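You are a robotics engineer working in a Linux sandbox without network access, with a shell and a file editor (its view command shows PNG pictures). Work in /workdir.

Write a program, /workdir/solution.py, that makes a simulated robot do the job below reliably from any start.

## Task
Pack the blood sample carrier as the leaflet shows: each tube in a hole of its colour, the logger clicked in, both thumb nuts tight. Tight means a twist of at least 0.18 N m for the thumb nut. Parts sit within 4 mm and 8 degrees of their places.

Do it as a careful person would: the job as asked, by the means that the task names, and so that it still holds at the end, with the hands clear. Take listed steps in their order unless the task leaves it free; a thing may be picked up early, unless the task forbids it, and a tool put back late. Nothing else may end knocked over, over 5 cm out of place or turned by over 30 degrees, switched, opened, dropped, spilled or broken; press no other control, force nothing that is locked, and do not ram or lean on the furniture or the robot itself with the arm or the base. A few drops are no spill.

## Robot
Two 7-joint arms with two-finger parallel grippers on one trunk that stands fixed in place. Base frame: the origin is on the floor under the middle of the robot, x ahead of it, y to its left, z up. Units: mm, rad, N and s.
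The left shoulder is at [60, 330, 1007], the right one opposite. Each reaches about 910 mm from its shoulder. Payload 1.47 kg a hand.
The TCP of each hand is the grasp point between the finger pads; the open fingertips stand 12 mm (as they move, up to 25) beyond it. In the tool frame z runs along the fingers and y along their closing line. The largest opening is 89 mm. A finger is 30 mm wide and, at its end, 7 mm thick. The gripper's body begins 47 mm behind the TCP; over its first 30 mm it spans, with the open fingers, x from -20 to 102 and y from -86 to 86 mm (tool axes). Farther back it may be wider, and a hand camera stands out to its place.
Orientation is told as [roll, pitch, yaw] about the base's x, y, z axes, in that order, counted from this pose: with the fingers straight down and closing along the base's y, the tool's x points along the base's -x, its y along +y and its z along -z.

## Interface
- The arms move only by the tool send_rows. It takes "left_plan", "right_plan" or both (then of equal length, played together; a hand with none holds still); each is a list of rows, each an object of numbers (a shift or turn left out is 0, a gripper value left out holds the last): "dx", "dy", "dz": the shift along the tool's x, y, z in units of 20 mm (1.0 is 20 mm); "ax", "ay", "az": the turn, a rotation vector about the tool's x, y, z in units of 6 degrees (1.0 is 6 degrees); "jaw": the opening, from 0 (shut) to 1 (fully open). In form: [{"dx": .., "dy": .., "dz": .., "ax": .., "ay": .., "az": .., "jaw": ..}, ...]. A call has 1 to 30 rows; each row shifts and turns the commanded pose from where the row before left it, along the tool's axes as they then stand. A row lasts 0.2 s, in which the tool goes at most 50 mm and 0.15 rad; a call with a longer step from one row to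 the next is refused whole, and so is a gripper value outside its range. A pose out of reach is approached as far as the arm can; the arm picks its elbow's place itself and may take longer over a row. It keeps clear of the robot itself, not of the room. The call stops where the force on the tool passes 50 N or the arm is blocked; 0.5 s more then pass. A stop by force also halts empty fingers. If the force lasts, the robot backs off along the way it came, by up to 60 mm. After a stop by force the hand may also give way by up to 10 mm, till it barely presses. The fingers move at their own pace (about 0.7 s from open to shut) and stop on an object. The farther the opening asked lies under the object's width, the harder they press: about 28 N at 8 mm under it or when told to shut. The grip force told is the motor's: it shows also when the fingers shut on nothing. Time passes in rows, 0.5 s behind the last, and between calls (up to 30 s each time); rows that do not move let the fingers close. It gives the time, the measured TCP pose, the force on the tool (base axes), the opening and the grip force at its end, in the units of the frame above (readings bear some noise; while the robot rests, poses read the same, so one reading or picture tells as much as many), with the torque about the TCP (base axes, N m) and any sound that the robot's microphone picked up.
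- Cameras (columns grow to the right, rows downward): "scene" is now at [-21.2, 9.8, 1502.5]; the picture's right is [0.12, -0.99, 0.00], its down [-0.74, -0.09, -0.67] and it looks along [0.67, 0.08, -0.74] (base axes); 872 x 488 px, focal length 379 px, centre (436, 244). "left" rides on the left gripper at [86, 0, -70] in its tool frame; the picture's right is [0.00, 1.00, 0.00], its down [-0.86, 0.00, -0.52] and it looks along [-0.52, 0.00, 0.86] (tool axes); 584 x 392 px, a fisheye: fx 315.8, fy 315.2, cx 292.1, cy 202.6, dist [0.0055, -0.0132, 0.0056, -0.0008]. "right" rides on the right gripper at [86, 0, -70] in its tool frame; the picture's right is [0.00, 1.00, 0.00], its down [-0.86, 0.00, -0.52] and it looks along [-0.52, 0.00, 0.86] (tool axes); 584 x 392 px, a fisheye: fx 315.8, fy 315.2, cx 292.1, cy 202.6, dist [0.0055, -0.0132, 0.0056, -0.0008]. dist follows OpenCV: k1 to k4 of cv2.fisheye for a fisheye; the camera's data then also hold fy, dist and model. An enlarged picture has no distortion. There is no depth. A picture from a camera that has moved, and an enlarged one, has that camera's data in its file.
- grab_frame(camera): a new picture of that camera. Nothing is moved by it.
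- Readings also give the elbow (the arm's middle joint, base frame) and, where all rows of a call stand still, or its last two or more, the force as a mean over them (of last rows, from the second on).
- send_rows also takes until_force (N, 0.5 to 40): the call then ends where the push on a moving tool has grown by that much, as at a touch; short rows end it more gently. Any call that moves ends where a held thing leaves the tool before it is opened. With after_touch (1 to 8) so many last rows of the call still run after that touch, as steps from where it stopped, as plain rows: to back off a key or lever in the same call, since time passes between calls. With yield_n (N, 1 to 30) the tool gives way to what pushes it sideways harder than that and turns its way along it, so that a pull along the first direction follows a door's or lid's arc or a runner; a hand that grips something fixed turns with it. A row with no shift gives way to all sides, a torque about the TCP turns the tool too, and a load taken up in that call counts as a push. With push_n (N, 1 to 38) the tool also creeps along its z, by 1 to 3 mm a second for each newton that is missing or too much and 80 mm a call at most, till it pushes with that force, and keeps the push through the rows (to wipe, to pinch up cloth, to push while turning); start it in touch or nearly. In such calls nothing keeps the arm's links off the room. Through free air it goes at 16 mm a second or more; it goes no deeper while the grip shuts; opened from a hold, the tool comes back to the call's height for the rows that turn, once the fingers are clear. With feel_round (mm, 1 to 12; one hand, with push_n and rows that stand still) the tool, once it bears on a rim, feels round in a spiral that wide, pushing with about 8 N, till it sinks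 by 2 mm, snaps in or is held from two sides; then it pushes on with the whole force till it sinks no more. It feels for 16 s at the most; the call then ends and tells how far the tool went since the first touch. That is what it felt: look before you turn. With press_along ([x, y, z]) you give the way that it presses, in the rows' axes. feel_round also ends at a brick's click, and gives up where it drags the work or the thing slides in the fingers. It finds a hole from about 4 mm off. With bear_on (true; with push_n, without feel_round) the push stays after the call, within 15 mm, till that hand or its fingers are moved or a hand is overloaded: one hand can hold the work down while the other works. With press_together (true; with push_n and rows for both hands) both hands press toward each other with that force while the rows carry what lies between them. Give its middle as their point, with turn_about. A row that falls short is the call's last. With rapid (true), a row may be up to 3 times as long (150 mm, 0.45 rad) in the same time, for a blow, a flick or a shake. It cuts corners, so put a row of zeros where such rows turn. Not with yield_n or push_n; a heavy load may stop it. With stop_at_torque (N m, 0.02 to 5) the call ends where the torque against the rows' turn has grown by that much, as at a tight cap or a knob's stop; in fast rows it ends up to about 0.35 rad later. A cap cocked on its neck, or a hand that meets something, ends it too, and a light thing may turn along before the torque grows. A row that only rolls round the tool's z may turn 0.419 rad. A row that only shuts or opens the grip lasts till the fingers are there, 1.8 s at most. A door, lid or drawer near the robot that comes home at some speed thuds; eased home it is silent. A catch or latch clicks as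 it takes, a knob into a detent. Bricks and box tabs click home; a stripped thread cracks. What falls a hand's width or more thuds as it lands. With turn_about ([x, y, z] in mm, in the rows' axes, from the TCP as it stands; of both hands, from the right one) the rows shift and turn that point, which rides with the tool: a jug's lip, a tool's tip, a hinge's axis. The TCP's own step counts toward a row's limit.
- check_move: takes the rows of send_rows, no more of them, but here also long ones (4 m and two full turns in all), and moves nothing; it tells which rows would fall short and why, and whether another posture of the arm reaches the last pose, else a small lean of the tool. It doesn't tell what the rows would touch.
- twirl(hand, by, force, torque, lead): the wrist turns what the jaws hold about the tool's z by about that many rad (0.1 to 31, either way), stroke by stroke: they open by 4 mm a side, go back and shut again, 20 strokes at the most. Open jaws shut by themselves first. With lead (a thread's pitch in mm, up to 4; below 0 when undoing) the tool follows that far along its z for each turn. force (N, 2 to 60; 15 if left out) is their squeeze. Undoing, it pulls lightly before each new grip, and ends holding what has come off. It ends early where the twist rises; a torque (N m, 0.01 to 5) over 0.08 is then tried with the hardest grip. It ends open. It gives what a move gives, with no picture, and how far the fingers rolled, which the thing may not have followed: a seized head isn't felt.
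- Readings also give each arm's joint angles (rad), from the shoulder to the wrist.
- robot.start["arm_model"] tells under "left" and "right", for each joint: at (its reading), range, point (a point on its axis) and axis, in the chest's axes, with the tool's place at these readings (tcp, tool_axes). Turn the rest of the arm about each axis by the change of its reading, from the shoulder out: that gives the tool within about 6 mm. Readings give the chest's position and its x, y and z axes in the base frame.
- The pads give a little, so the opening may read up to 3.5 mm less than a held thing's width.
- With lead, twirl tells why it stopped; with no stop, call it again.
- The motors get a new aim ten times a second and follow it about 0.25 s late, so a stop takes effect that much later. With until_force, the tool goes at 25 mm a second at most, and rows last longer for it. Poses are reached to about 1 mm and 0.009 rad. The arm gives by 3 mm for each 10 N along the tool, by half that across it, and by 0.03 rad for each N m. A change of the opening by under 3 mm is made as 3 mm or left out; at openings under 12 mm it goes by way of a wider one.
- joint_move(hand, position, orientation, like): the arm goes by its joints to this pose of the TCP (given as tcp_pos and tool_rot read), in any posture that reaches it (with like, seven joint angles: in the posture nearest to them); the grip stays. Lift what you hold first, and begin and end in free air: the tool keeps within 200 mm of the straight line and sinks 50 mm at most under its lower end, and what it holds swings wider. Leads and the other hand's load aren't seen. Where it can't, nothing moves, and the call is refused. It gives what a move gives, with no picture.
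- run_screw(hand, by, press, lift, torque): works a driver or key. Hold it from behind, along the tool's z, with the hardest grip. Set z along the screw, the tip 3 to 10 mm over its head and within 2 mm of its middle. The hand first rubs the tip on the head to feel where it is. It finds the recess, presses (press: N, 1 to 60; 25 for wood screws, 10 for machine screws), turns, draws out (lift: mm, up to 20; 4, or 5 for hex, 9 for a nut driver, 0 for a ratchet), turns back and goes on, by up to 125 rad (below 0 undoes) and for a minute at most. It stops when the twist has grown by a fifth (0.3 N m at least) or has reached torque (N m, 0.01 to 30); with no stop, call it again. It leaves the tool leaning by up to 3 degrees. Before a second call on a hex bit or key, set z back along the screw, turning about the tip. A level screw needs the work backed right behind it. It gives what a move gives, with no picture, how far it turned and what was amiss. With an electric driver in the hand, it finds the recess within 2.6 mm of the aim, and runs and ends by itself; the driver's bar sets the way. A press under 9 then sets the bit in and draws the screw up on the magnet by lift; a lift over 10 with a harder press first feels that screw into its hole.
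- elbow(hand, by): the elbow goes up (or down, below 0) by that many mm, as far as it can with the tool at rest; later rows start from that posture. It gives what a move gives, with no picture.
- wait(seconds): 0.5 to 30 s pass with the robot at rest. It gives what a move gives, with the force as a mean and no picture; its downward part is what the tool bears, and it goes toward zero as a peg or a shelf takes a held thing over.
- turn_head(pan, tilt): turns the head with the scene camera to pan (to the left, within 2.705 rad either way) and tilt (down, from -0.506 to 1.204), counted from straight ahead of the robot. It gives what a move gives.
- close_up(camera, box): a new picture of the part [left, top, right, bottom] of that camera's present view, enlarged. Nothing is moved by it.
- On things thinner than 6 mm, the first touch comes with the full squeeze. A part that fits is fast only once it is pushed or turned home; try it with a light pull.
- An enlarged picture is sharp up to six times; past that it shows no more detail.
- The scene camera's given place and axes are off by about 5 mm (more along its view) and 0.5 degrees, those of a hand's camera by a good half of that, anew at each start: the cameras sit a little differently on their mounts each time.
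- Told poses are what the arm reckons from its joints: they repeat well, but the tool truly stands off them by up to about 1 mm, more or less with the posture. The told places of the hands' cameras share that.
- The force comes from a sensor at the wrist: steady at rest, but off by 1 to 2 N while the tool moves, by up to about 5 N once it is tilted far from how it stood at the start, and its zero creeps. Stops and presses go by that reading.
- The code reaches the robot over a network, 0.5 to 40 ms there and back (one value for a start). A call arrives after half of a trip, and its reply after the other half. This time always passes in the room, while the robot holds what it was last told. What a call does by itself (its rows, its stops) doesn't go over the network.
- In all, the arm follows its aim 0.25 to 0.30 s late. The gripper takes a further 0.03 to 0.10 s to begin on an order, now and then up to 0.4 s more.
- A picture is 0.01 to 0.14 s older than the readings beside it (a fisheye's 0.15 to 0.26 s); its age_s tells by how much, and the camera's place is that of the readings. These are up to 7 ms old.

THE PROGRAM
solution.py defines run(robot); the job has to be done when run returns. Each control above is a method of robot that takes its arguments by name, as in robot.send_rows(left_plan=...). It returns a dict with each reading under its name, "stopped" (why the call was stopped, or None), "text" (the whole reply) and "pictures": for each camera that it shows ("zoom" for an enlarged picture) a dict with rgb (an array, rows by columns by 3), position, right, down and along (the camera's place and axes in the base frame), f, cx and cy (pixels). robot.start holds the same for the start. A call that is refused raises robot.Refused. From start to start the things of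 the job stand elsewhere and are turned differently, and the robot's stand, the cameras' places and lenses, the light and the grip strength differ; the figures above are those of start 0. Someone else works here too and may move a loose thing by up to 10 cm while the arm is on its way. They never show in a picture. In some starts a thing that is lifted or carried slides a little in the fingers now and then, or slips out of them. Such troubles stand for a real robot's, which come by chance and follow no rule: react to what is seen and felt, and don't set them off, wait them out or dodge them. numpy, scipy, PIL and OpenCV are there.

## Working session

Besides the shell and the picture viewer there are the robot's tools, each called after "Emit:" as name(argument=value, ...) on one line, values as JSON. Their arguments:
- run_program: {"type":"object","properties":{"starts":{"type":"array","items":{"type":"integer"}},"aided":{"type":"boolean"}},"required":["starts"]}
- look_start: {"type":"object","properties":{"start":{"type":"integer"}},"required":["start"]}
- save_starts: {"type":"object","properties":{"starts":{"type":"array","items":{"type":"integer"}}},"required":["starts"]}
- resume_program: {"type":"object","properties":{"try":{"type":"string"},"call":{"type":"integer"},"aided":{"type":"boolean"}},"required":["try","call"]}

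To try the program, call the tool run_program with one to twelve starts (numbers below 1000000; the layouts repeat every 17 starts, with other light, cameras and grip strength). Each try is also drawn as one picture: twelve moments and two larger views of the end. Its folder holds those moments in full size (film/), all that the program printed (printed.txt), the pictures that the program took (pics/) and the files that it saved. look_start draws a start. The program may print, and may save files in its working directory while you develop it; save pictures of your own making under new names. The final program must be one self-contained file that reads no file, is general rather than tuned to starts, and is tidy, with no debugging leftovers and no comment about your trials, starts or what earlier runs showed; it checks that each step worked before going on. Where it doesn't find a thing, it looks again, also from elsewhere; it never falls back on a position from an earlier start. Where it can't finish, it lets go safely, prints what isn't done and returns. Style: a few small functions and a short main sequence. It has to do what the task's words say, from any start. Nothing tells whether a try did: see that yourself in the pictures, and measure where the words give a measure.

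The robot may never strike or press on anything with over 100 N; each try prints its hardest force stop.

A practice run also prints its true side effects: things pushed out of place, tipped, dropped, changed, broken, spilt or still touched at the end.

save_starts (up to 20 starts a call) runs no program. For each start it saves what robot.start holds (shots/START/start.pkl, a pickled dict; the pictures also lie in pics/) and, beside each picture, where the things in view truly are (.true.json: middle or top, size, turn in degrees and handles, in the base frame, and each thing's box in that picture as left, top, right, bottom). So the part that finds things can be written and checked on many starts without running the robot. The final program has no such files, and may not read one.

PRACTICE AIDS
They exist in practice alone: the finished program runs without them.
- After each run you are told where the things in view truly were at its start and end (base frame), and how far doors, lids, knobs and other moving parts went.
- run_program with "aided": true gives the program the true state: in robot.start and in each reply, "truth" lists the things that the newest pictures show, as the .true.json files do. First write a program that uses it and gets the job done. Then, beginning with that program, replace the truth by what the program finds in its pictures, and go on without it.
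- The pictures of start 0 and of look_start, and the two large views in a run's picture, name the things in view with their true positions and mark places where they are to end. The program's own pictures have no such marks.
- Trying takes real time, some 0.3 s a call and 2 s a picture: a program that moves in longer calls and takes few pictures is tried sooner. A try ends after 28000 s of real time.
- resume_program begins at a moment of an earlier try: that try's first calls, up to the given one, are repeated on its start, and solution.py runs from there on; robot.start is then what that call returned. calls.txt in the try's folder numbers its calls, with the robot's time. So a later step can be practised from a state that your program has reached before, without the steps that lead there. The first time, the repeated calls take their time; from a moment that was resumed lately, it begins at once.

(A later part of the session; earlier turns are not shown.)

Emit:
run_program(starts=[0,1,2,3,4,5,6,7,8,9,10,11])

```text
start 0: the program ran to its end; ended at 25 s after 17 calls; force stops 0; side effects: none; picture: runs/008_start0/film.png
truly, at the start (base frame, mm): sample carrier middle [732.0, 102.0, 803.0], turned -106.0 degrees; white tube rack middle [687.0, 485.0, 761.0], turned 174.0 degrees; carrier lid middle [676.0, -179.0, 796.0], turned -95.0 degrees; purple sample tube middle [694.0, 307.0, 788.0], turned -89.0 degrees; purple sample tube middle [732.0, 268.0, 788.0], turned -89.0 degrees; red sample tube middle [692.0, 387.0, 788.0], turned -39.0 degrees; red sample tube middle [731.0, 348.0, 788.0], turned -39.0 degrees; yellow sample tube middle [694.0, 267.0, 788.0], turned -114.0 degrees; yellow sample tube middle [730.0, 388.0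, 788.0], turned -114.0 degrees; green sample tube middle [693.0, 347.0, 788.0], turned -64.0 degrees; green sample tube middle [732.0, 308.0, 788.0], turned -64.0 degrees; cool pack middle [790.0, -83.0, 784.0], turned -69.0 degrees; cool pack middle [561.0, -113.0, 784.0], turned 114.0 degrees; temperature logger middle [578.0, 92.0, 782.0], turned -103.0 degrees; thumb nut middle [541.0, -240.0, 749.0], turned 73.0 degrees; thumb nut middle [526.0, 134.0, 749.0], turned -121.0 degrees
truly, at the end (base frame, mm): sample carrier middle [732.0, 102.0, 803.0], turned -106.0 degrees; white tube rack middle [687.0, 485.0, 761.0], turned 174.0 degrees; carrier lid middle [676.0, -179.0, 796.0], turned -95.0 degrees; purple sample tube middle [694.0, 307.0, 788.0], turned -89.0 degrees; purple sample tube middle [732.0, 268.0, 788.0], turned -89.0 degrees; red sample tube middle [692.0, 387.0, 788.0], turned -39.0 degrees; red sample tube middle [731.0, 348.0, 788.0], turned -39.0 degrees; yellow sample tube middle [694.0, 267.0, 788.0], turned -114.0 degrees; yellow sample tube middle [730.0, 388.0, 788.0], turned -114.0 degrees; green sample tube middle [693.0, 347.0, 788.0], turned -64.0 degrees; green sample tube middle [732.0, 308.0, 788.0], turned -64.0 degrees; cool pack middle [790.0, -83.0, 784.0], turned -69.0 degrees; cool pack middle [561.0, -113.0, 784.0], turned 114.0 degrees; temperature logger middle [578.0, 92.0, 782.0], turned -103.0 degrees; thumb nut middle [541.0, -240.0, 749.0], turned 73.0 degrees; thumb nut middle [526.0, 134.0, 749.0], turned -121.0 degrees

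start 1: the program ran to its end; ended at 25 s after 17 calls; force stops 0; side effects: none; picture: runs/008_start1/film.png
truly, at the start (base frame, mm): sample carrier middle [702.0, -89.0, 803.0], turned -95.0 degrees; white tube rack middle [598.0, 179.0, 761.0], turned -78.0 degrees; carrier lid middle [691.0, -401.0, 796.0], turned 109.0 degrees; purple sample tube middle [685.0, 120.0, 788.0], turned -90.0 degrees; purple sample tube middle [723.0, 80.0, 788.0], turned -90.0 degrees; red sample tube middle [685.0, 200.0, 788.0], turned -40.0 degrees; red sample tube middle [723.0, 160.0, 788.0], turned -40.0 degrees; yellow sample tube middle [685.0, 80.0, 788.0], turned -115.0 degrees; yellow sample tube middle [723.0, 200.0, 788.0], turned -115.0 degrees; green sample tube middle [685.0, 160.0, 788.0], turned -65.0 degrees; green sample tube middle [723.0, 120.0, 788.0], turned -65.0 degrees; cool pack middle [562.0, -198.0, 784.0], turned -48.0 degrees; cool pack middle [555.0, -361.0, 784.0], turned 107.0 degrees; temperature logger middle [618.0, 59.0, 782.0], turned -79.0 degrees; thumb nut middle [797.0, 109.0, 749.0], turned 133.0 degrees; thumb nut middle [585.0, 2.0, 749.0], turned -46.0 degrees
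truly, at the end (base frame, mm): sample carrier middle [702.0, -89.0, 803.0], turned -95.0 degrees; white tube rack middle [598.0, 179.0, 761.0], turned -78.0 degrees; carrier lid middle [691.0, -401.0, 796.0], turned 109.0 degrees; purple sample tube middle [685.0, 120.0, 788.0], turned -90.0 degrees; purple sample tube middle [723.0, 80.0, 788.0], turned -90.0 degrees; red sample tube middle [685.0, 200.0, 788.0], turned -40.0 degrees; red sample tube middle [723.0, 160.0, 788.0], turned -40.0 degrees; yellow sample tube middle [685.0, 80.0, 788.0], turned -115.0 degrees; yellow sample tube middle [723.0, 200.0, 788.0], turned -115.0 degrees; green sample tube middle [685.0, 160.0, 788.0], turned -65.0 degrees; green sample tube middle [723.0, 120.0, 788.0], turned -65.0 degrees; cool pack middle [562.0, -198.0, 784.0], turned -48.0 degrees; cool pack middle [555.0, -361.0, 784.0], turned 107.0 degrees; temperature logger middle [618.0, 59.0, 782.0], turned -79.0 degrees; thumb nut middle [797.0, 109.0, 749.0], turned 133.0 degrees; thumb nut middle [585.0, 2.0, 749.0], turned -46.0 degrees

start 2: the program ran to its end; ended at 26 s after 17 calls; force stops 0; side effects: none; picture: runs/008_start2/film.png
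truly, at the start (base frame, mm): sample carrier middle [696.0, 58.0, 803.0], turned 3.0 degrees; white tube rack middle [576.0, 285.0, 761.0], turned -90.0 degrees; carrier lid middle [724.0, -228.0, 796.0], turned -109.0 degrees; purple sample tube middle [663.0, 355.0, 788.0], turned -105.0 degrees; purple sample tube middle [689.0, 306.0, 788.0], turned -105.0 degrees; red sample tube middle [684.0, 432.0, 788.0], turned -55.0 degrees; red sample tube middle [710.0, 384.0, 788.0], turned -55.0 degrees; yellow sample tube middle [652.0, 317.0, 788.0], turned -130.0 degrees; yellow sample tube middle [720.0, 422.0, 788.0], turned -130.0 degrees; green sample tube middle [673.0, 394.0, 788.0], turned -80.0 degrees; green sample tube middle [699.0, 345.0, 788.0], turned -80.0 degrees; cool pack middle [530.0, -28.0, 784.0], turned 107.0 degrees; cool pack middle [573.0, -277.0, 784.0], turned -120.0 degrees; temperature logger middle [675.0, 196.0, 782.0], turned -126.0 degrees; thumb nut middle [548.0, 151.0, 749.0], turned 126.0 degrees; thumb nut middle [547.0, -111.0, 749.0], turned 96.0 degrees
truly, at the end (base frame, mm): sample carrier middle [696.0, 58.0, 803.0], turned 3.0 degrees; white tube rack middle [576.0, 285.0, 761.0], turned -90.0 degrees; carrier lid middle [724.0, -228.0, 796.0], turned -109.0 degrees; purple sample tube middle [663.0, 355.0, 788.0], turned -105.0 degrees; purple sample tube middle [689.0, 306.0, 788.0], turned -105.0 degrees; red sample tube middle [684.0, 432.0, 788.0], turned -55.0 degrees; red sample tube middle [710.0, 384.0, 788.0], turned -55.0 degrees; yellow sample tube middle [652.0, 317.0, 788.0], turned -130.0 degrees; yellow sample tube middle [720.0, 422.0, 788.0], turned -130.0 degrees; green sample tube middle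 [673.0, 394.0, 788.0], turned -80.0 degrees; green sample tube middle [699.0, 345.0, 788.0], turned -80.0 degrees; cool pack middle [530.0, -28.0, 784.0], turned 107.0 degrees; cool pack middle [573.0, -277.0, 784.0], turned -120.0 degrees; temperature logger middle [675.0, 196.0, 782.0], turned -126.0 degrees; thumb nut middle [548.0, 151.0, 749.0], turned 126.0 degrees; thumb nut middle [547.0, -111.0, 749.0], turned 96.0 degrees

start 3: the program ran to its end; ended at 26 s after 17 calls; force stops 0; side effects: none; picture: runs/008_start3/film.png
truly, at the start (base frame, mm): sample carrier middle [714.0, 9.0, 803.0], turned -95.0 degrees; white tube rack middle [594.0, 365.0, 761.0], turned 112.0 degrees; carrier lid middle [743.0, -261.0, 796.0], turned -100.0 degrees; purple sample tube middle [703.0, 248.0, 788.0], turned -79.0 degrees; purple sample tube middle [747.0, 216.0, 788.0], turned -79.0 degrees; red sample tube middle [688.0, 327.0, 788.0], turned -29.0 degrees; red sample tube middle [733.0, 294.0, 788.0], turned -29.0 degrees; yellow sample tube middle [710.0, 209.0, 788.0], turned -104.0 degrees; yellow sample tube middle [725.0, 334.0, 788.0], turned -104.0 degrees; green sample tube middle [695.0, 287.0, 788.0], turned -54.0 degrees; green sample tube middle [740.0, 255.0, 788.0], turned -54.0 degrees; cool pack middle [568.0, -166.0, 784.0], turned 115.0 degrees; cool pack middle [586.0, -380.0, 784.0], turned -68.0 degrees; temperature logger middle [636.0, 182.0, 782.0], turned -91.0 degrees; thumb nut middle [595.0, 65.0, 749.0], turned 9.0 degrees; thumb nut middle [585.0, 4.0, 749.0], turned 53.0 degrees
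truly, at the end (base frame, mm): sample carrier middle [714.0, 9.0, 803.0], turned -95.0 degrees; white tube rack middle [594.0, 365.0, 761.0], turned 112.0 degrees; carrier lid middle [743.0, -261.0, 796.0], turned -100.0 degrees; purple sample tube middle [703.0, 248.0, 788.0], turned -79.0 degrees; purple sample tube middle [747.0, 216.0, 788.0], turned -79.0 degrees; red sample tube middle [688.0, 327.0, 788.0], turned -29.0 degrees; red sample tube middle [733.0, 294.0, 788.0], turned -29.0 degrees; yellow sample tube middle [710.0, 209.0, 788.0], turned -104.0 degrees; yellow sample tube middle [725.0, 334.0, 788.0], turned -104.0 degrees; green sample tube middle [695.0, 287.0, 788.0], turned -54.0 degrees; green sample tube middle [740.0, 255.0, 788.0], turned -54.0 degrees; cool pack middle [568.0, -166.0, 784.0], turned 115.0 degrees; cool pack middle [586.0, -380.0, 784.0], turned -68.0 degrees; temperature logger middle [636.0, 182.0, 782.0], turned -91.0 degrees; thumb nut middle [595.0, 65.0, 749.0], turned 9.0 degrees; thumb nut middle [585.0, 4.0, 749.0], turned 53.0 degrees

start 4: the program ran to its end; ended at 27 s after 17 calls; force stops 0; side effects: none; picture: runs/008_start4/film.png
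truly, at the start (base frame, mm): sample carrier middle [665.0, -26.0, 803.0], turned -84.0 degrees; white tube rack middle [551.0, 216.0, 761.0], turned 82.0 degrees; carrier lid middle [676.0, -331.0, 796.0], turned 95.0 degrees; purple sample tube middle [718.0, 261.0, 788.0], turned -115.0 degrees; purple sample tube middle [735.0, 208.0, 788.0], turned -115.0 degrees; red sample tube middle [752.0, 333.0, 788.0], turned -65.0 degrees; red sample tube middle [769.0, 281.0, 788.0], turned -65.0 degrees; yellow sample tube middle [701.0, 225.0, 788.0], turned -140.0 degrees; yellow sample tube middle [786.0, 317.0, 788.0], turned -140.0 degrees; green sample tube middle [735.0, 297.0, 788.0], turned -90.0 degrees; green sample tube middle [752.0, 245.0, 788.0], turned -90.0 degrees; cool pack middle [543.0, -398.0, 784.0], turned 125.0 degrees; cool pack middle [537.0, -251.0, 784.0], turned -178.0 degrees; temperature logger middle [527.0, 38.0, 782.0], turned -93.0 degrees; thumb nut middle [561.0, -185.0, 749.0], turned -64.0 degrees; thumb nut middle [787.0, 84.0, 749.0], turned -7.0 degrees
truly, at the end (base frame, mm): sample carrier middle [665.0, -26.0, 803.0], turned -84.0 degrees; white tube rack middle [551.0, 216.0, 761.0], turned 82.0 degrees; carrier lid middle [676.0, -331.0, 796.0], turned 95.0 degrees; purple sample tube middle [718.0, 261.0, 788.0], turned -115.0 degrees; purple sample tube middle [735.0, 208.0, 788.0], turned -115.0 degrees; red sample tube middle [752.0, 333.0, 788.0], turned -65.0 degrees; red sample tube middle [769.0, 281.0, 788.0], turned -65.0 degrees; yellow sample tube middle [701.0, 225.0, 788.0], turned -140.0 degrees; yellow sample tube middle [786.0, 317.0, 788.0], turned -140.0 degrees; green sample tube middle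 [735.0, 297.0, 788.0], turned -90.0 degrees; green sample tube middle [752.0, 245.0, 788.0], turned -90.0 degrees; cool pack middle [543.0, -398.0, 784.0], turned 125.0 degrees; cool pack middle [537.0, -251.0, 784.0], turned -178.0 degrees; temperature logger middle [527.0, 38.0, 782.0], turned -93.0 degrees; thumb nut middle [561.0, -185.0, 749.0], turned -64.0 degrees; thumb nut middle [787.0, 84.0, 749.0], turned -7.0 degrees

start 5: the program ran to its end; ended at 25 s after 17 calls; force stops 0; side effects: none; picture: runs/008_start5/film.png
truly, at the start (base frame, mm): sample carrier middle [710.0, 8.0, 803.0], turned -80.0 degrees; white tube rack middle [550.0, 278.0, 761.0], turned -80.0 degrees; carrier lid middle [685.0, -394.0, 796.0], turned 167.0 degrees; purple sample tube middle [671.0, 251.0, 788.0], turned -88.0 degrees; purple sample tube middle [711.0, 212.0, 788.0], turned -88.0 degrees; red sample tube middle [668.0, 331.0, 788.0], turned -38.0 degrees; red sample tube middle [708.0, 292.0, 788.0], turned -38.0 degrees; yellow sample tube middle [673.0, 211.0, 788.0], turned -113.0 degrees; yellow sample tube middle [706.0, 332.0, 788.0], turned -113.0 degrees; green sample tube middle [670.0, 291.0, 788.0], turned -63.0 degrees; green sample tube middle [709.0, 252.0, 788.0], turned -63.0 degrees; cool pack middle [559.0, -252.0, 784.0], turned 174.0 degrees; cool pack middle [677.0, -223.0, 784.0], turned -150.0 degrees; temperature logger middle [587.0, 110.0, 782.0], turned -102.0 degrees; thumb nut middle [772.0, -167.0, 749.0], turned -155.0 degrees; thumb nut middle [525.0, 120.0, 749.0], turned -52.0 degrees
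truly, at the end (base frame, mm): sample carrier middle [710.0, 8.0, 803.0], turned -80.0 degrees; white tube rack middle [550.0, 278.0, 761.0], turned -80.0 degrees; carrier lid middle [685.0, -394.0, 796.0], turned 167.0 degrees; purple sample tube middle [671.0, 251.0, 788.0], turned -88.0 degrees; purple sample tube middle [711.0, 212.0, 788.0], turned -88.0 degrees; red sample tube middle [668.0, 331.0, 788.0], turned -38.0 degrees; red sample tube middle [708.0, 292.0, 788.0], turned -38.0 degrees; yellow sample tube middle [673.0, 211.0, 788.0], turned -113.0 degrees; yellow sample tube middle [706.0, 332.0, 788.0], turned -113.0 degrees; green sample tube middle [670.0, 291.0, 788.0], turned -63.0 degrees; green sample tube middle [709.0, 252.0, 788.0], turned -63.0 degrees; cool pack middle [559.0, -252.0, 784.0], turned 174.0 degrees; cool pack middle [677.0, -223.0, 784.0], turned -150.0 degrees; temperature logger middle [587.0, 110.0, 782.0], turned -102.0 degrees; thumb nut middle [772.0, -167.0, 749.0], turned -155.0 degrees; thumb nut middle [525.0, 120.0, 749.0], turned -52.0 degrees

start 6: the program ran to its end; ended at 25 s after 17 calls; force stops 0; side effects: none; picture: runs/008_start6/film.png
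truly, at the start (base frame, mm): sample carrier middle [682.0, 46.0, 803.0], turned -90.0 degrees; white tube rack middle [560.0, 250.0, 761.0], turned -109.0 degrees; carrier lid middle [696.0, -279.0, 796.0], turned 98.0 degrees; purple sample tube middle [698.0, 278.0, 788.0], turned -127.0 degrees; purple sample tube middle [705.0, 223.0, 788.0], turned -127.0 degrees; red sample tube middle [747.0, 342.0, 788.0], turned -77.0 degrees; red sample tube middle [753.0, 287.0, 788.0], turned -77.0 degrees; yellow sample tube middle [674.0, 246.0, 788.0], turned -152.0 degrees; yellow sample tube middle [777.0, 319.0, 788.0], turned -152.0 degrees; green sample tube middle [723.0, 310.0, 788.0], turned -102.0 degrees; green sample tube middle [729.0, 255.0, 788.0], turned -102.0 degrees; cool pack middle [544.0, -175.0, 784.0], turned 120.0 degrees; cool pack middle [806.0, 4.0, 784.0], turned 96.0 degrees; temperature logger middle [519.0, 83.0, 782.0], turned -82.0 degrees; thumb nut middle [570.0, 33.0, 749.0], turned -115.0 degrees; thumb nut middle [779.0, 122.0, 749.0], turned -122.0 degrees
truly, at the end (base frame, mm): sample carrier middle [682.0, 46.0, 803.0], turned -90.0 degrees; white tube rack middle [560.0, 250.0, 761.0], turned -109.0 degrees; carrier lid middle [696.0, -279.0, 796.0], turned 98.0 degrees; purple sample tube middle [698.0, 278.0, 788.0], turned -127.0 degrees; purple sample tube middle [705.0, 223.0, 788.0], turned -127.0 degrees; red sample tube middle [747.0, 342.0, 788.0], turned -77.0 degrees; red sample tube middle [753.0, 287.0, 788.0], turned -77.0 degrees; yellow sample tube middle [674.0, 246.0, 788.0], turned -152.0 degrees; yellow sample tube middle [777.0, 319.0, 788.0], turned -152.0 degrees; green sample tube middle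 [723.0, 310.0, 788.0], turned -102.0 degrees; green sample tube middle [729.0, 255.0, 788.0], turned -102.0 degrees; cool pack middle [544.0, -175.0, 784.0], turned 120.0 degrees; cool pack middle [806.0, 4.0, 784.0], turned 96.0 degrees; temperature logger middle [519.0, 83.0, 782.0], turned -82.0 degrees; thumb nut middle [570.0, 33.0, 749.0], turned -115.0 degrees; thumb nut middle [779.0, 122.0, 749.0], turned -122.0 degrees

start 7: the program ran to its end; ended at 25 s after 17 calls; force stops 0; side effects: none; picture: runs/008_start7/film.png
truly, at the start (base frame, mm): sample carrier middle [697.0, -26.0, 803.0], turned -109.0 degrees; white tube rack middle [579.0, 245.0, 761.0], turned 86.0 degrees; carrier lid middle [678.0, -330.0, 796.0], turned 85.0 degrees; purple sample tube middle [718.0, 212.0, 788.0], turned -83.0 degrees; purple sample tube middle [760.0, 177.0, 788.0], turned -83.0 degrees; red sample tube middle [708.0, 291.0, 788.0], turned -33.0 degrees; red sample tube middle [751.0, 256.0, 788.0], turned -33.0 degrees; yellow sample tube middle [722.0, 172.0, 788.0], turned -108.0 degrees; yellow sample tube middle [746.0, 296.0, 788.0], turned -108.0 degrees; green sample tube middle [713.0, 252.0, 788.0], turned -58.0 degrees; green sample tube middle [755.0, 216.0, 788.0], turned -58.0 degrees; cool pack middle [545.0, -108.0, 784.0], turned -19.0 degrees; cool pack middle [567.0, -182.0, 784.0], turned -68.0 degrees; temperature logger middle [582.0, 130.0, 782.0], turned -65.0 degrees; thumb nut middle [565.0, 76.0, 749.0], turned -147.0 degrees; thumb nut middle [527.0, -296.0, 749.0], turned 95.0 degrees
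truly, at the end (base frame, mm): sample carrier middle [697.0, -26.0, 803.0], turned -109.0 degrees; white tube rack middle [579.0, 245.0, 761.0], turned 86.0 degrees; carrier lid middle [678.0, -330.0, 796.0], turned 85.0 degrees; purple sample tube middle [718.0, 212.0, 788.0], turned -83.0 degrees; purple sample tube middle [760.0, 177.0, 788.0], turned -83.0 degrees; red sample tube middle [708.0, 291.0, 788.0], turned -33.0 degrees; red sample tube middle [751.0, 256.0, 788.0], turned -33.0 degrees; yellow sample tube middle [722.0, 172.0, 788.0], turned -108.0 degrees; yellow sample tube middle [746.0, 296.0, 788.0], turned -108.0 degrees; green sample tube middle [713.0, 252.0, 788.0], turned -58.0 degrees; green sample tube middle [755.0, 216.0, 788.0], turned -58.0 degrees; cool pack middle [545.0, -108.0, 784.0], turned -19.0 degrees; cool pack middle [567.0, -182.0, 784.0], turned -68.0 degrees; temperature logger middle [582.0, 130.0, 782.0], turned -65.0 degrees; thumb nut middle [565.0, 76.0, 749.0], turned -147.0 degrees; thumb nut middle [527.0, -296.0, 749.0], turned 95.0 degrees

start 8: the program ran to its end; ended at 25 s after 17 calls; force stops 0; side effects: none; picture: runs/008_start8/film.png
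truly, at the start (base frame, mm): sample carrier middle [612.0, -96.0, 803.0], turned -91.0 degrees; white tube rack middle [732.0, 83.0, 761.0], turned -174.0 degrees; carrier lid middle [775.0, -351.0, 796.0], turned 0.0 degrees; purple sample tube middle [649.0, 206.0, 788.0], turned -97.0 degrees; purple sample tube middle [682.0, 162.0, 788.0], turned -97.0 degrees; red sample tube middle [658.0, 286.0, 788.0], turned -47.0 degrees; red sample tube middle [691.0, 241.0, 788.0], turned -47.0 degrees; yellow sample tube middle [644.0, 167.0, 788.0], turned -122.0 degrees; yellow sample tube middle [696.0, 281.0, 788.0], turned -122.0 degrees; green sample tube middle [653.0, 246.0, 788.0], turned -72.0 degrees; green sample tube middle [686.0, 202.0, 788.0], turned -72.0 degrees; cool pack middle [516.0, -277.0, 784.0], turned -100.0 degrees; cool pack middle [581.0, -359.0, 784.0], turned 64.0 degrees; temperature logger middle [575.0, 131.0, 782.0], turned -81.0 degrees; thumb nut middle [713.0, -160.0, 749.0], turned 155.0 degrees; thumb nut middle [798.0, 232.0, 749.0], turned -90.0 degrees
truly, at the end (base frame, mm): sample carrier middle [612.0, -96.0, 803.0], turned -91.0 degrees; white tube rack middle [732.0, 83.0, 761.0], turned -174.0 degrees; carrier lid middle [775.0, -351.0, 796.0], turned 0.0 degrees; purple sample tube middle [649.0, 206.0, 788.0], turned -97.0 degrees; purple sample tube middle [682.0, 162.0, 788.0], turned -97.0 degrees; red sample tube middle [658.0, 286.0, 788.0], turned -47.0 degrees; red sample tube middle [691.0, 241.0, 788.0], turned -47.0 degrees; yellow sample tube middle [644.0, 167.0, 788.0], turned -122.0 degrees; yellow sample tube middle [696.0, 281.0, 788.0], turned -122.0 degrees; green sample tube middle [653.0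, 246.0, 788.0], turned -72.0 degrees; green sample tube middle [686.0, 202.0, 788.0], turned -72.0 degrees; cool pack middle [516.0, -277.0, 784.0], turned -100.0 degrees; cool pack middle [581.0, -359.0, 784.0], turned 64.0 degrees; temperature logger middle [575.0, 131.0, 782.0], turned -81.0 degrees; thumb nut middle [713.0, -160.0, 749.0], turned 155.0 degrees; thumb nut middle [798.0, 232.0, 749.0], turned -90.0 degrees

start 9: the program ran to its end; ended at 26 s after 17 calls; force stops 0; side effects: none; picture: runs/008_start9/film.png
truly, at the start (base frame, mm): sample carrier middle [696.0, 102.0, 803.0], turned -69.0 degrees; white tube rack middle [564.0, 403.0, 761.0], turned -108.0 degrees; carrier lid middle [722.0, -181.0, 796.0], turned -78.0 degrees; purple sample tube middle [694.0, 322.0, 788.0], turned -64.0 degrees; purple sample tube middle [746.0, 302.0, 788.0], turned -64.0 degrees; red sample tube middle [660.0, 394.0, 788.0], turned -14.0 degrees; red sample tube middle [711.0, 374.0, 788.0], turned -14.0 degrees; yellow sample tube middle [712.0, 286.0, 788.0], turned -89.0 degrees; yellow sample tube middle [694.0, 410.0, 788.0], turned -89.0 degrees; green sample tube middle [677.0, 358.0, 788.0], turned -39.0 degrees; green sample tube middle [728.0, 338.0, 788.0], turned -39.0 degrees; cool pack middle [553.0, -88.0, 784.0], turned -10.0 degrees; cool pack middle [562.0, -184.0, 784.0], turned -147.0 degrees; temperature logger middle [562.0, 183.0, 782.0], turned -59.0 degrees; thumb nut middle [558.0, 124.0, 749.0], turned 156.0 degrees; thumb nut middle [574.0, -298.0, 749.0], turned 179.0 degrees
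truly, at the end (base frame, mm): sample carrier middle [696.0, 102.0, 803.0], turned -69.0 degrees; white tube rack middle [564.0, 403.0, 761.0], turned -108.0 degrees; carrier lid middle [722.0, -181.0, 796.0], turned -78.0 degrees; purple sample tube middle [694.0, 322.0, 788.0], turned -64.0 degrees; purple sample tube middle [746.0, 302.0, 788.0], turned -64.0 degrees; red sample tube middle [660.0, 394.0, 788.0], turned -14.0 degrees; red sample tube middle [711.0, 374.0, 788.0], turned -14.0 degrees; yellow sample tube middle [712.0, 286.0, 788.0], turned -89.0 degrees; yellow sample tube middle [694.0, 410.0, 788.0], turned -89.0 degrees; green sample tube middle [677.0, 358.0, 788.0], turned -39.0 degrees; green sample tube middle [728.0, 338.0, 788.0], turned -39.0 degrees; cool pack middle [553.0, -88.0, 784.0], turned -10.0 degrees; cool pack middle [562.0, -184.0, 784.0], turned -147.0 degrees; temperature logger middle [562.0, 183.0, 782.0], turned -59.0 degrees; thumb nut middle [558.0, 124.0, 749.0], turned 156.0 degrees; thumb nut middle [574.0, -298.0, 749.0], turned 179.0 degrees

start 10: the program ran to its end; ended at 25 s after 17 calls; force stops 0; side effects: none; picture: runs/008_start10/film.png
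truly, at the start (base frame, mm): sample carrier middle [719.0, -94.0, 803.0], turned -102.0 degrees; white tube rack middle [603.0, 176.0, 761.0], turned 111.0 degrees; carrier lid middle [690.0, -330.0, 796.0], turned 23.0 degrees; purple sample tube middle [715.0, 143.0, 788.0], turned -100.0 degrees; purple sample tube middle [745.0, 96.0, 788.0], turned -100.0 degrees; red sample tube middle [729.0, 221.0, 788.0], turned -50.0 degrees; red sample tube middle [759.0, 175.0, 788.0], turned -50.0 degrees; yellow sample tube middle [708.0, 103.0, 788.0], turned -125.0 degrees; yellow sample tube middle [766.0, 215.0, 788.0], turned -125.0 degrees; green sample tube middle [722.0, 182.0, 788.0], turned -75.0 degrees; green sample tube middle [752.0, 136.0, 788.0], turned -75.0 degrees; cool pack middle [626.0, -498.0, 784.0], turned -174.0 degrees; cool pack middle [550.0, -161.0, 784.0], turned -17.0 degrees; temperature logger middle [597.0, 52.0, 782.0], turned -91.0 degrees; thumb nut middle [603.0, -71.0, 749.0], turned -165.0 degrees; thumb nut middle [540.0, 62.0, 749.0], turned -166.0 degrees
truly, at the end (base frame, mm): sample carrier middle [719.0, -94.0, 803.0], turned -102.0 degrees; white tube rack middle [603.0, 176.0, 761.0], turned 111.0 degrees; carrier lid middle [690.0, -330.0, 796.0], turned 23.0 degrees; purple sample tube middle [715.0, 143.0, 788.0], turned -100.0 degrees; purple sample tube middle [745.0, 96.0, 788.0], turned -100.0 degrees; red sample tube middle [729.0, 221.0, 788.0], turned -50.0 degrees; red sample tube middle [759.0, 175.0, 788.0], turned -50.0 degrees; yellow sample tube middle [708.0, 103.0, 788.0], turned -125.0 degrees; yellow sample tube middle [766.0, 215.0, 788.0], turned -125.0 degrees; green sample tube middle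 [722.0, 182.0, 788.0], turned -75.0 degrees; green sample tube middle [752.0, 136.0, 788.0], turned -75.0 degrees; cool pack middle [626.0, -498.0, 784.0], turned -174.0 degrees; cool pack middle [550.0, -161.0, 784.0], turned -17.0 degrees; temperature logger middle [597.0, 52.0, 782.0], turned -91.0 degrees; thumb nut middle [603.0, -71.0, 749.0], turned -165.0 degrees; thumb nut middle [540.0, 62.0, 749.0], turned -166.0 degrees

start 11: the program ran to its end; ended at 28 s after 17 calls; force stops 0; side effects: none; picture: runs/008_start11/film.png
truly, at the start (base frame, mm): sample carrier middle [675.0, -106.0, 803.0], turned -89.0 degrees; white tube rack middle [579.0, 150.0, 761.0], turned -92.0 degrees; carrier lid middle [650.0, -356.0, 796.0], turned 91.0 degrees; purple sample tube middle [667.0, 135.0, 788.0], turned -82.0 degrees; purple sample tube middle [710.0, 101.0, 788.0], turned -82.0 degrees; red sample tube middle [656.0, 214.0, 788.0], turned -32.0 degrees; red sample tube middle [700.0, 180.0, 788.0], turned -32.0 degrees; yellow sample tube middle [673.0, 95.0, 788.0], turned -107.0 degrees; yellow sample tube middle [694.0, 220.0, 788.0], turned -107.0 degrees; green sample tube middle [662.0, 175.0, 788.0], turned -57.0 degrees; green sample tube middle [705.0, 140.0, 788.0], turned -57.0 degrees; cool pack middle [544.0, -237.0, 784.0], turned 116.0 degrees; cool pack middle [545.0, -478.0, 784.0], turned -90.0 degrees; temperature logger middle [558.0, -3.0, 782.0], turned -91.0 degrees; thumb nut middle [566.0, -59.0, 749.0], turned 85.0 degrees; thumb nut middle [531.0, -324.0, 749.0], turned -67.0 degrees
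truly, at the end (base frame, mm): sample carrier middle [675.0, -106.0, 803.0], turned -89.0 degrees; white tube rack middle [579.0, 150.0, 761.0], turned -92.0 degrees; carrier lid middle [650.0, -356.0, 796.0], turned 91.0 degrees; purple sample tube middle [667.0, 135.0, 788.0], turned -82.0 degrees; purple sample tube middle [710.0, 101.0, 788.0], turned -82.0 degrees; red sample tube middle [656.0, 214.0, 788.0], turned -32.0 degrees; red sample tube middle [700.0, 180.0, 788.0], turned -32.0 degrees; yellow sample tube middle [673.0, 95.0, 788.0], turned -107.0 degrees; yellow sample tube middle [694.0, 220.0, 788.0], turned -107.0 degrees; green sample tube middle [662.0, 175.0, 788.0], turned -57.0 degrees; green sample tube middle [705.0, 140.0, 788.0], turned -57.0 degrees; cool pack middle [544.0, -237.0, 784.0], turned 116.0 degrees; cool pack middle [545.0, -478.0, 784.0], turned -90.0 degrees; temperature logger middle [558.0, -3.0, 782.0], turned -91.0 degrees; thumb nut middle [566.0, -59.0, 749.0], turned 85.0 degrees; thumb nut middle [531.0, -324.0, 749.0], turned -67.0 degrees
```

Emit:
run_program(starts=[12,13,14,15,16])

```text
start 12: the program ran to its end; ended at 25 s after 17 calls; force stops 0; side effects: none; picture: runs/009_start12/film.png
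truly, at the start (base frame, mm): sample carrier middle [660.0, 27.0, 803.0], turned -91.0 degrees; white tube rack middle [549.0, 295.0, 761.0], turned -91.0 degrees; carrier lid middle [753.0, -288.0, 796.0], turned 148.0 degrees; purple sample tube middle [661.0, 255.0, 788.0], turned -79.0 degrees; purple sample tube middle [706.0, 222.0, 788.0], turned -79.0 degrees; red sample tube middle [646.0, 333.0, 788.0], turned -29.0 degrees; red sample tube middle [691.0, 301.0, 788.0], turned -29.0 degrees; yellow sample tube middle [669.0, 215.0, 788.0], turned -104.0 degrees; yellow sample tube middle [684.0, 340.0, 788.0], turned -104.0 degrees; green sample tube middle [654.0, 294.0, 788.0], turned -54.0 degrees; green sample tube middle [699.0, 262.0, 788.0], turned -54.0 degrees; cool pack middle [797.0, 126.0, 784.0], turned -96.0 degrees; cool pack middle [546.0, -140.0, 784.0], turned -140.0 degrees; temperature logger middle [563.0, 147.0, 782.0], turned -75.0 degrees; thumb nut middle [522.0, -245.0, 749.0], turned -57.0 degrees; thumb nut middle [550.0, 59.0, 749.0], turned -142.0 degrees
truly, at the end (base frame, mm): sample carrier middle [660.0, 27.0, 803.0], turned -91.0 degrees; white tube rack middle [549.0, 295.0, 761.0], turned -91.0 degrees; carrier lid middle [753.0, -288.0, 796.0], turned 148.0 degrees; purple sample tube middle [661.0, 255.0, 788.0], turned -79.0 degrees; purple sample tube middle [706.0, 222.0, 788.0], turned -79.0 degrees; red sample tube middle [646.0, 333.0, 788.0], turned -29.0 degrees; red sample tube middle [691.0, 301.0, 788.0], turned -29.0 degrees; yellow sample tube middle [669.0, 215.0, 788.0], turned -104.0 degrees; yellow sample tube middle [684.0, 340.0, 788.0], turned -104.0 degrees; green sample tube middle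 [654.0, 294.0, 788.0], turned -54.0 degrees; green sample tube middle [699.0, 262.0, 788.0], turned -54.0 degrees; cool pack middle [797.0, 126.0, 784.0], turned -96.0 degrees; cool pack middle [546.0, -140.0, 784.0], turned -140.0 degrees; temperature logger middle [563.0, 147.0, 782.0], turned -75.0 degrees; thumb nut middle [522.0, -245.0, 749.0], turned -57.0 degrees; thumb nut middle [550.0, 59.0, 749.0], turned -142.0 degrees

start 13: the program ran to its end; ended at 24 s after 17 calls; force stops 0; side effects: none; picture: runs/009_start13/film.png
truly, at the start (base frame, mm): sample carrier middle [697.0, -50.0, 803.0], turned 116.0 degrees; white tube rack middle [575.0, 196.0, 761.0], turned 107.0 degrees; carrier lid middle [747.0, -318.0, 796.0], turned -94.0 degrees; purple sample tube middle [690.0, 187.0, 788.0], turned -76.0 degrees; purple sample tube middle [737.0, 157.0, 788.0], turned -76.0 degrees; red sample tube middle [671.0, 264.0, 788.0], turned -26.0 degrees; red sample tube middle [717.0, 235.0, 788.0], turned -26.0 degrees; yellow sample tube middle [700.0, 148.0, 788.0], turned -101.0 degrees; yellow sample tube middle [707.0, 273.0, 788.0], turned -101.0 degrees; green sample tube middle [680.0, 225.0, 788.0], turned -51.0 degrees; green sample tube middle [727.0, 196.0, 788.0], turned -51.0 degrees; cool pack middle [540.0, -243.0, 784.0], turned 121.0 degrees; cool pack middle [626.0, -403.0, 784.0], turned 9.0 degrees; temperature logger middle [556.0, 7.0, 782.0], turned -113.0 degrees; thumb nut middle [530.0, 82.0, 749.0], turned 65.0 degrees; thumb nut middle [624.0, -222.0, 749.0], turned 103.0 degrees
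truly, at the end (base frame, mm): sample carrier middle [697.0, -50.0, 803.0], turned 116.0 degrees; white tube rack middle [575.0, 196.0, 761.0], turned 107.0 degrees; carrier lid middle [747.0, -318.0, 796.0], turned -94.0 degrees; purple sample tube middle [690.0, 187.0, 788.0], turned -76.0 degrees; purple sample tube middle [737.0, 157.0, 788.0], turned -76.0 degrees; red sample tube middle [671.0, 264.0, 788.0], turned -26.0 degrees; red sample tube middle [717.0, 235.0, 788.0], turned -26.0 degrees; yellow sample tube middle [700.0, 148.0, 788.0], turned -101.0 degrees; yellow sample tube middle [707.0, 273.0, 788.0], turned -101.0 degrees; green sample tube middle [680.0, 225.0, 788.0], turned -51.0 degrees; green sample tube middle [727.0, 196.0, 788.0], turned -51.0 degrees; cool pack middle [540.0, -243.0, 784.0], turned 121.0 degrees; cool pack middle [626.0, -403.0, 784.0], turned 9.0 degrees; temperature logger middle [556.0, 7.0, 782.0], turned -113.0 degrees; thumb nut middle [530.0, 82.0, 749.0], turned 65.0 degrees; thumb nut middle [624.0, -222.0, 749.0], turned 103.0 degrees

start 14: the program ran to its end; ended at 25 s after 17 calls; force stops 0; side effects: none; picture: runs/009_start14/film.png
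truly, at the start (base frame, mm): sample carrier middle [675.0, 87.0, 803.0], turned -92.0 degrees; white tube rack middle [640.0, 327.0, 761.0], turned 63.0 degrees; carrier lid middle [663.0, -157.0, 796.0], turned -88.0 degrees; purple sample tube middle [741.0, 307.0, 788.0], turned -92.0 degrees; purple sample tube middle [777.0, 265.0, 788.0], turned -92.0 degrees; red sample tube middle [744.0, 387.0, 788.0], turned -42.0 degrees; red sample tube middle [780.0, 345.0, 788.0], turned -42.0 degrees; yellow sample tube middle [739.0, 267.0, 788.0], turned -117.0 degrees; yellow sample tube middle [782.0, 385.0, 788.0], turned -117.0 degrees; green sample tube middle [742.0, 347.0, 788.0], turned -67.0 degrees; green sample tube middle [779.0, 305.0, 788.0], turned -67.0 degrees; cool pack middle [549.0, -16.0, 784.0], turned -153.0 degrees; cool pack middle [547.0, -123.0, 784.0], turned 106.0 degrees; temperature logger middle [525.0, 61.0, 782.0], turned -111.0 degrees; thumb nut middle [781.0, 113.0, 749.0], turned -143.0 degrees; thumb nut middle [607.0, -311.0, 749.0], turned 23.0 degrees
truly, at the end (base frame, mm): sample carrier middle [675.0, 87.0, 803.0], turned -92.0 degrees; white tube rack middle [640.0, 327.0, 761.0], turned 63.0 degrees; carrier lid middle [663.0, -157.0, 796.0], turned -88.0 degrees; purple sample tube middle [741.0, 307.0, 788.0], turned -92.0 degrees; purple sample tube middle [777.0, 265.0, 788.0], turned -92.0 degrees; red sample tube middle [744.0, 387.0, 788.0], turned -42.0 degrees; red sample tube middle [780.0, 345.0, 788.0], turned -42.0 degrees; yellow sample tube middle [739.0, 267.0, 788.0], turned -117.0 degrees; yellow sample tube middle [782.0, 385.0, 788.0], turned -117.0 degrees; green sample tube middle [742.0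, 347.0, 788.0], turned -67.0 degrees; green sample tube middle [779.0, 305.0, 788.0], turned -67.0 degrees; cool pack middle [549.0, -16.0, 784.0], turned -153.0 degrees; cool pack middle [547.0, -123.0, 784.0], turned 106.0 degrees; temperature logger middle [525.0, 61.0, 782.0], turned -111.0 degrees; thumb nut middle [781.0, 113.0, 749.0], turned -143.0 degrees; thumb nut middle [607.0, -311.0, 749.0], turned 23.0 degrees

start 15: the program ran to its end; ended at 25 s after 17 calls; force stops 0; side effects: none; picture: runs/009_start15/film.png
truly, at the start (base frame, mm): sample carrier middle [730.0, -61.0, 803.0], turned -107.0 degrees; white tube rack middle [609.0, 286.0, 761.0], turned 86.0 degrees; carrier lid middle [753.0, -349.0, 796.0], turned 170.0 degrees; purple sample tube middle [722.0, 213.0, 788.0], turned -69.0 degrees; purple sample tube middle [772.0, 190.0, 788.0], turned -69.0 degrees; red sample tube middle [693.0, 288.0, 788.0], turned -19.0 degrees; red sample tube middle [743.0, 264.0, 788.0], turned -19.0 degrees; yellow sample tube middle [736.0, 176.0, 788.0], turned -94.0 degrees; yellow sample tube middle [729.0, 302.0, 788.0], turned -94.0 degrees; green sample tube middle [707.0, 251.0, 788.0], turned -44.0 degrees; green sample tube middle [757.0, 227.0, 788.0], turned -44.0 degrees; cool pack middle [589.0, -105.0, 784.0], turned -29.0 degrees; cool pack middle [589.0, -230.0, 784.0], turned -106.0 degrees; temperature logger middle [530.0, 76.0, 782.0], turned -108.0 degrees; thumb nut middle [588.0, -341.0, 749.0], turned 1.0 degrees; thumb nut middle [550.0, -160.0, 749.0], turned -3.0 degrees
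truly, at the end (base frame, mm): sample carrier middle [730.0, -61.0, 803.0], turned -107.0 degrees; white tube rack middle [609.0, 286.0, 761.0], turned 86.0 degrees; carrier lid middle [753.0, -349.0, 796.0], turned 170.0 degrees; purple sample tube middle [722.0, 213.0, 788.0], turned -69.0 degrees; purple sample tube middle [772.0, 190.0, 788.0], turned -69.0 degrees; red sample tube middle [693.0, 288.0, 788.0], turned -19.0 degrees; red sample tube middle [743.0, 264.0, 788.0], turned -19.0 degrees; yellow sample tube middle [736.0, 176.0, 788.0], turned -94.0 degrees; yellow sample tube middle [729.0, 302.0, 788.0], turned -94.0 degrees; green sample tube middle [707.0, 251.0, 788.0], turned -44.0 degrees; green sample tube middle [757.0, 227.0, 788.0], turned -44.0 degrees; cool pack middle [589.0, -105.0, 784.0], turned -29.0 degrees; cool pack middle [589.0, -230.0, 784.0], turned -106.0 degrees; temperature logger middle [530.0, 76.0, 782.0], turned -108.0 degrees; thumb nut middle [588.0, -341.0, 749.0], turned 1.0 degrees; thumb nut middle [550.0, -160.0, 749.0], turned -3.0 degrees

start 16: the program ran to its end; ended at 26 s after 17 calls; force stops 0; side effects: none; picture: runs/009_start16/film.png
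truly, at the start (base frame, mm): sample carrier middle [725.0, 94.0, 803.0], turned -99.0 degrees; white tube rack middle [564.0, 338.0, 761.0], turned 72.0 degrees; carrier lid middle [757.0, -190.0, 796.0], turned 89.0 degrees; purple sample tube middle [695.0, 312.0, 788.0], turned -97.0 degrees; purple sample tube middle [728.0, 268.0, 788.0], turned -97.0 degrees; red sample tube middle [705.0, 392.0, 788.0], turned -47.0 degrees; red sample tube middle [738.0, 348.0, 788.0], turned -47.0 degrees; yellow sample tube middle [691.0, 273.0, 788.0], turned -122.0 degrees; yellow sample tube middle [742.0, 387.0, 788.0], turned -122.0 degrees; green sample tube middle [700.0, 352.0, 788.0], turned -72.0 degrees; green sample tube middle [733.0, 308.0, 788.0], turned -72.0 degrees; cool pack middle [562.0, -13.0, 784.0], turned -15.0 degrees; cool pack middle [655.0, -86.0, 784.0], turned 119.0 degrees; temperature logger middle [579.0, 186.0, 782.0], turned -83.0 degrees; thumb nut middle [548.0, 113.0, 749.0], turned -22.0 degrees; thumb nut middle [570.0, -306.0, 749.0], turned 85.0 degrees
truly, at the end (base frame, mm): sample carrier middle [725.0, 94.0, 803.0], turned -99.0 degrees; white tube rack middle [564.0, 338.0, 761.0], turned 72.0 degrees; carrier lid middle [757.0, -190.0, 796.0], turned 89.0 degrees; purple sample tube middle [695.0, 312.0, 788.0], turned -97.0 degrees; purple sample tube middle [728.0, 268.0, 788.0], turned -97.0 degrees; red sample tube middle [705.0, 392.0, 788.0], turned -47.0 degrees; red sample tube middle [738.0, 348.0, 788.0], turned -47.0 degrees; yellow sample tube middle [691.0, 273.0, 788.0], turned -122.0 degrees; yellow sample tube middle [742.0, 387.0, 788.0], turned -122.0 degrees; green sample tube middle [700.0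, 352.0, 788.0], turned -72.0 degrees; green sample tube middle [733.0, 308.0, 788.0], turned -72.0 degrees; cool pack middle [562.0, -13.0, 784.0], turned -15.0 degrees; cool pack middle [655.0, -86.0, 784.0], turned 119.0 degrees; temperature logger middle [579.0, 186.0, 782.0], turned -83.0 degrees; thumb nut middle [548.0, 113.0, 749.0], turned -22.0 degrees; thumb nut middle [570.0, -306.0, 749.0], turned 85.0 degrees
```

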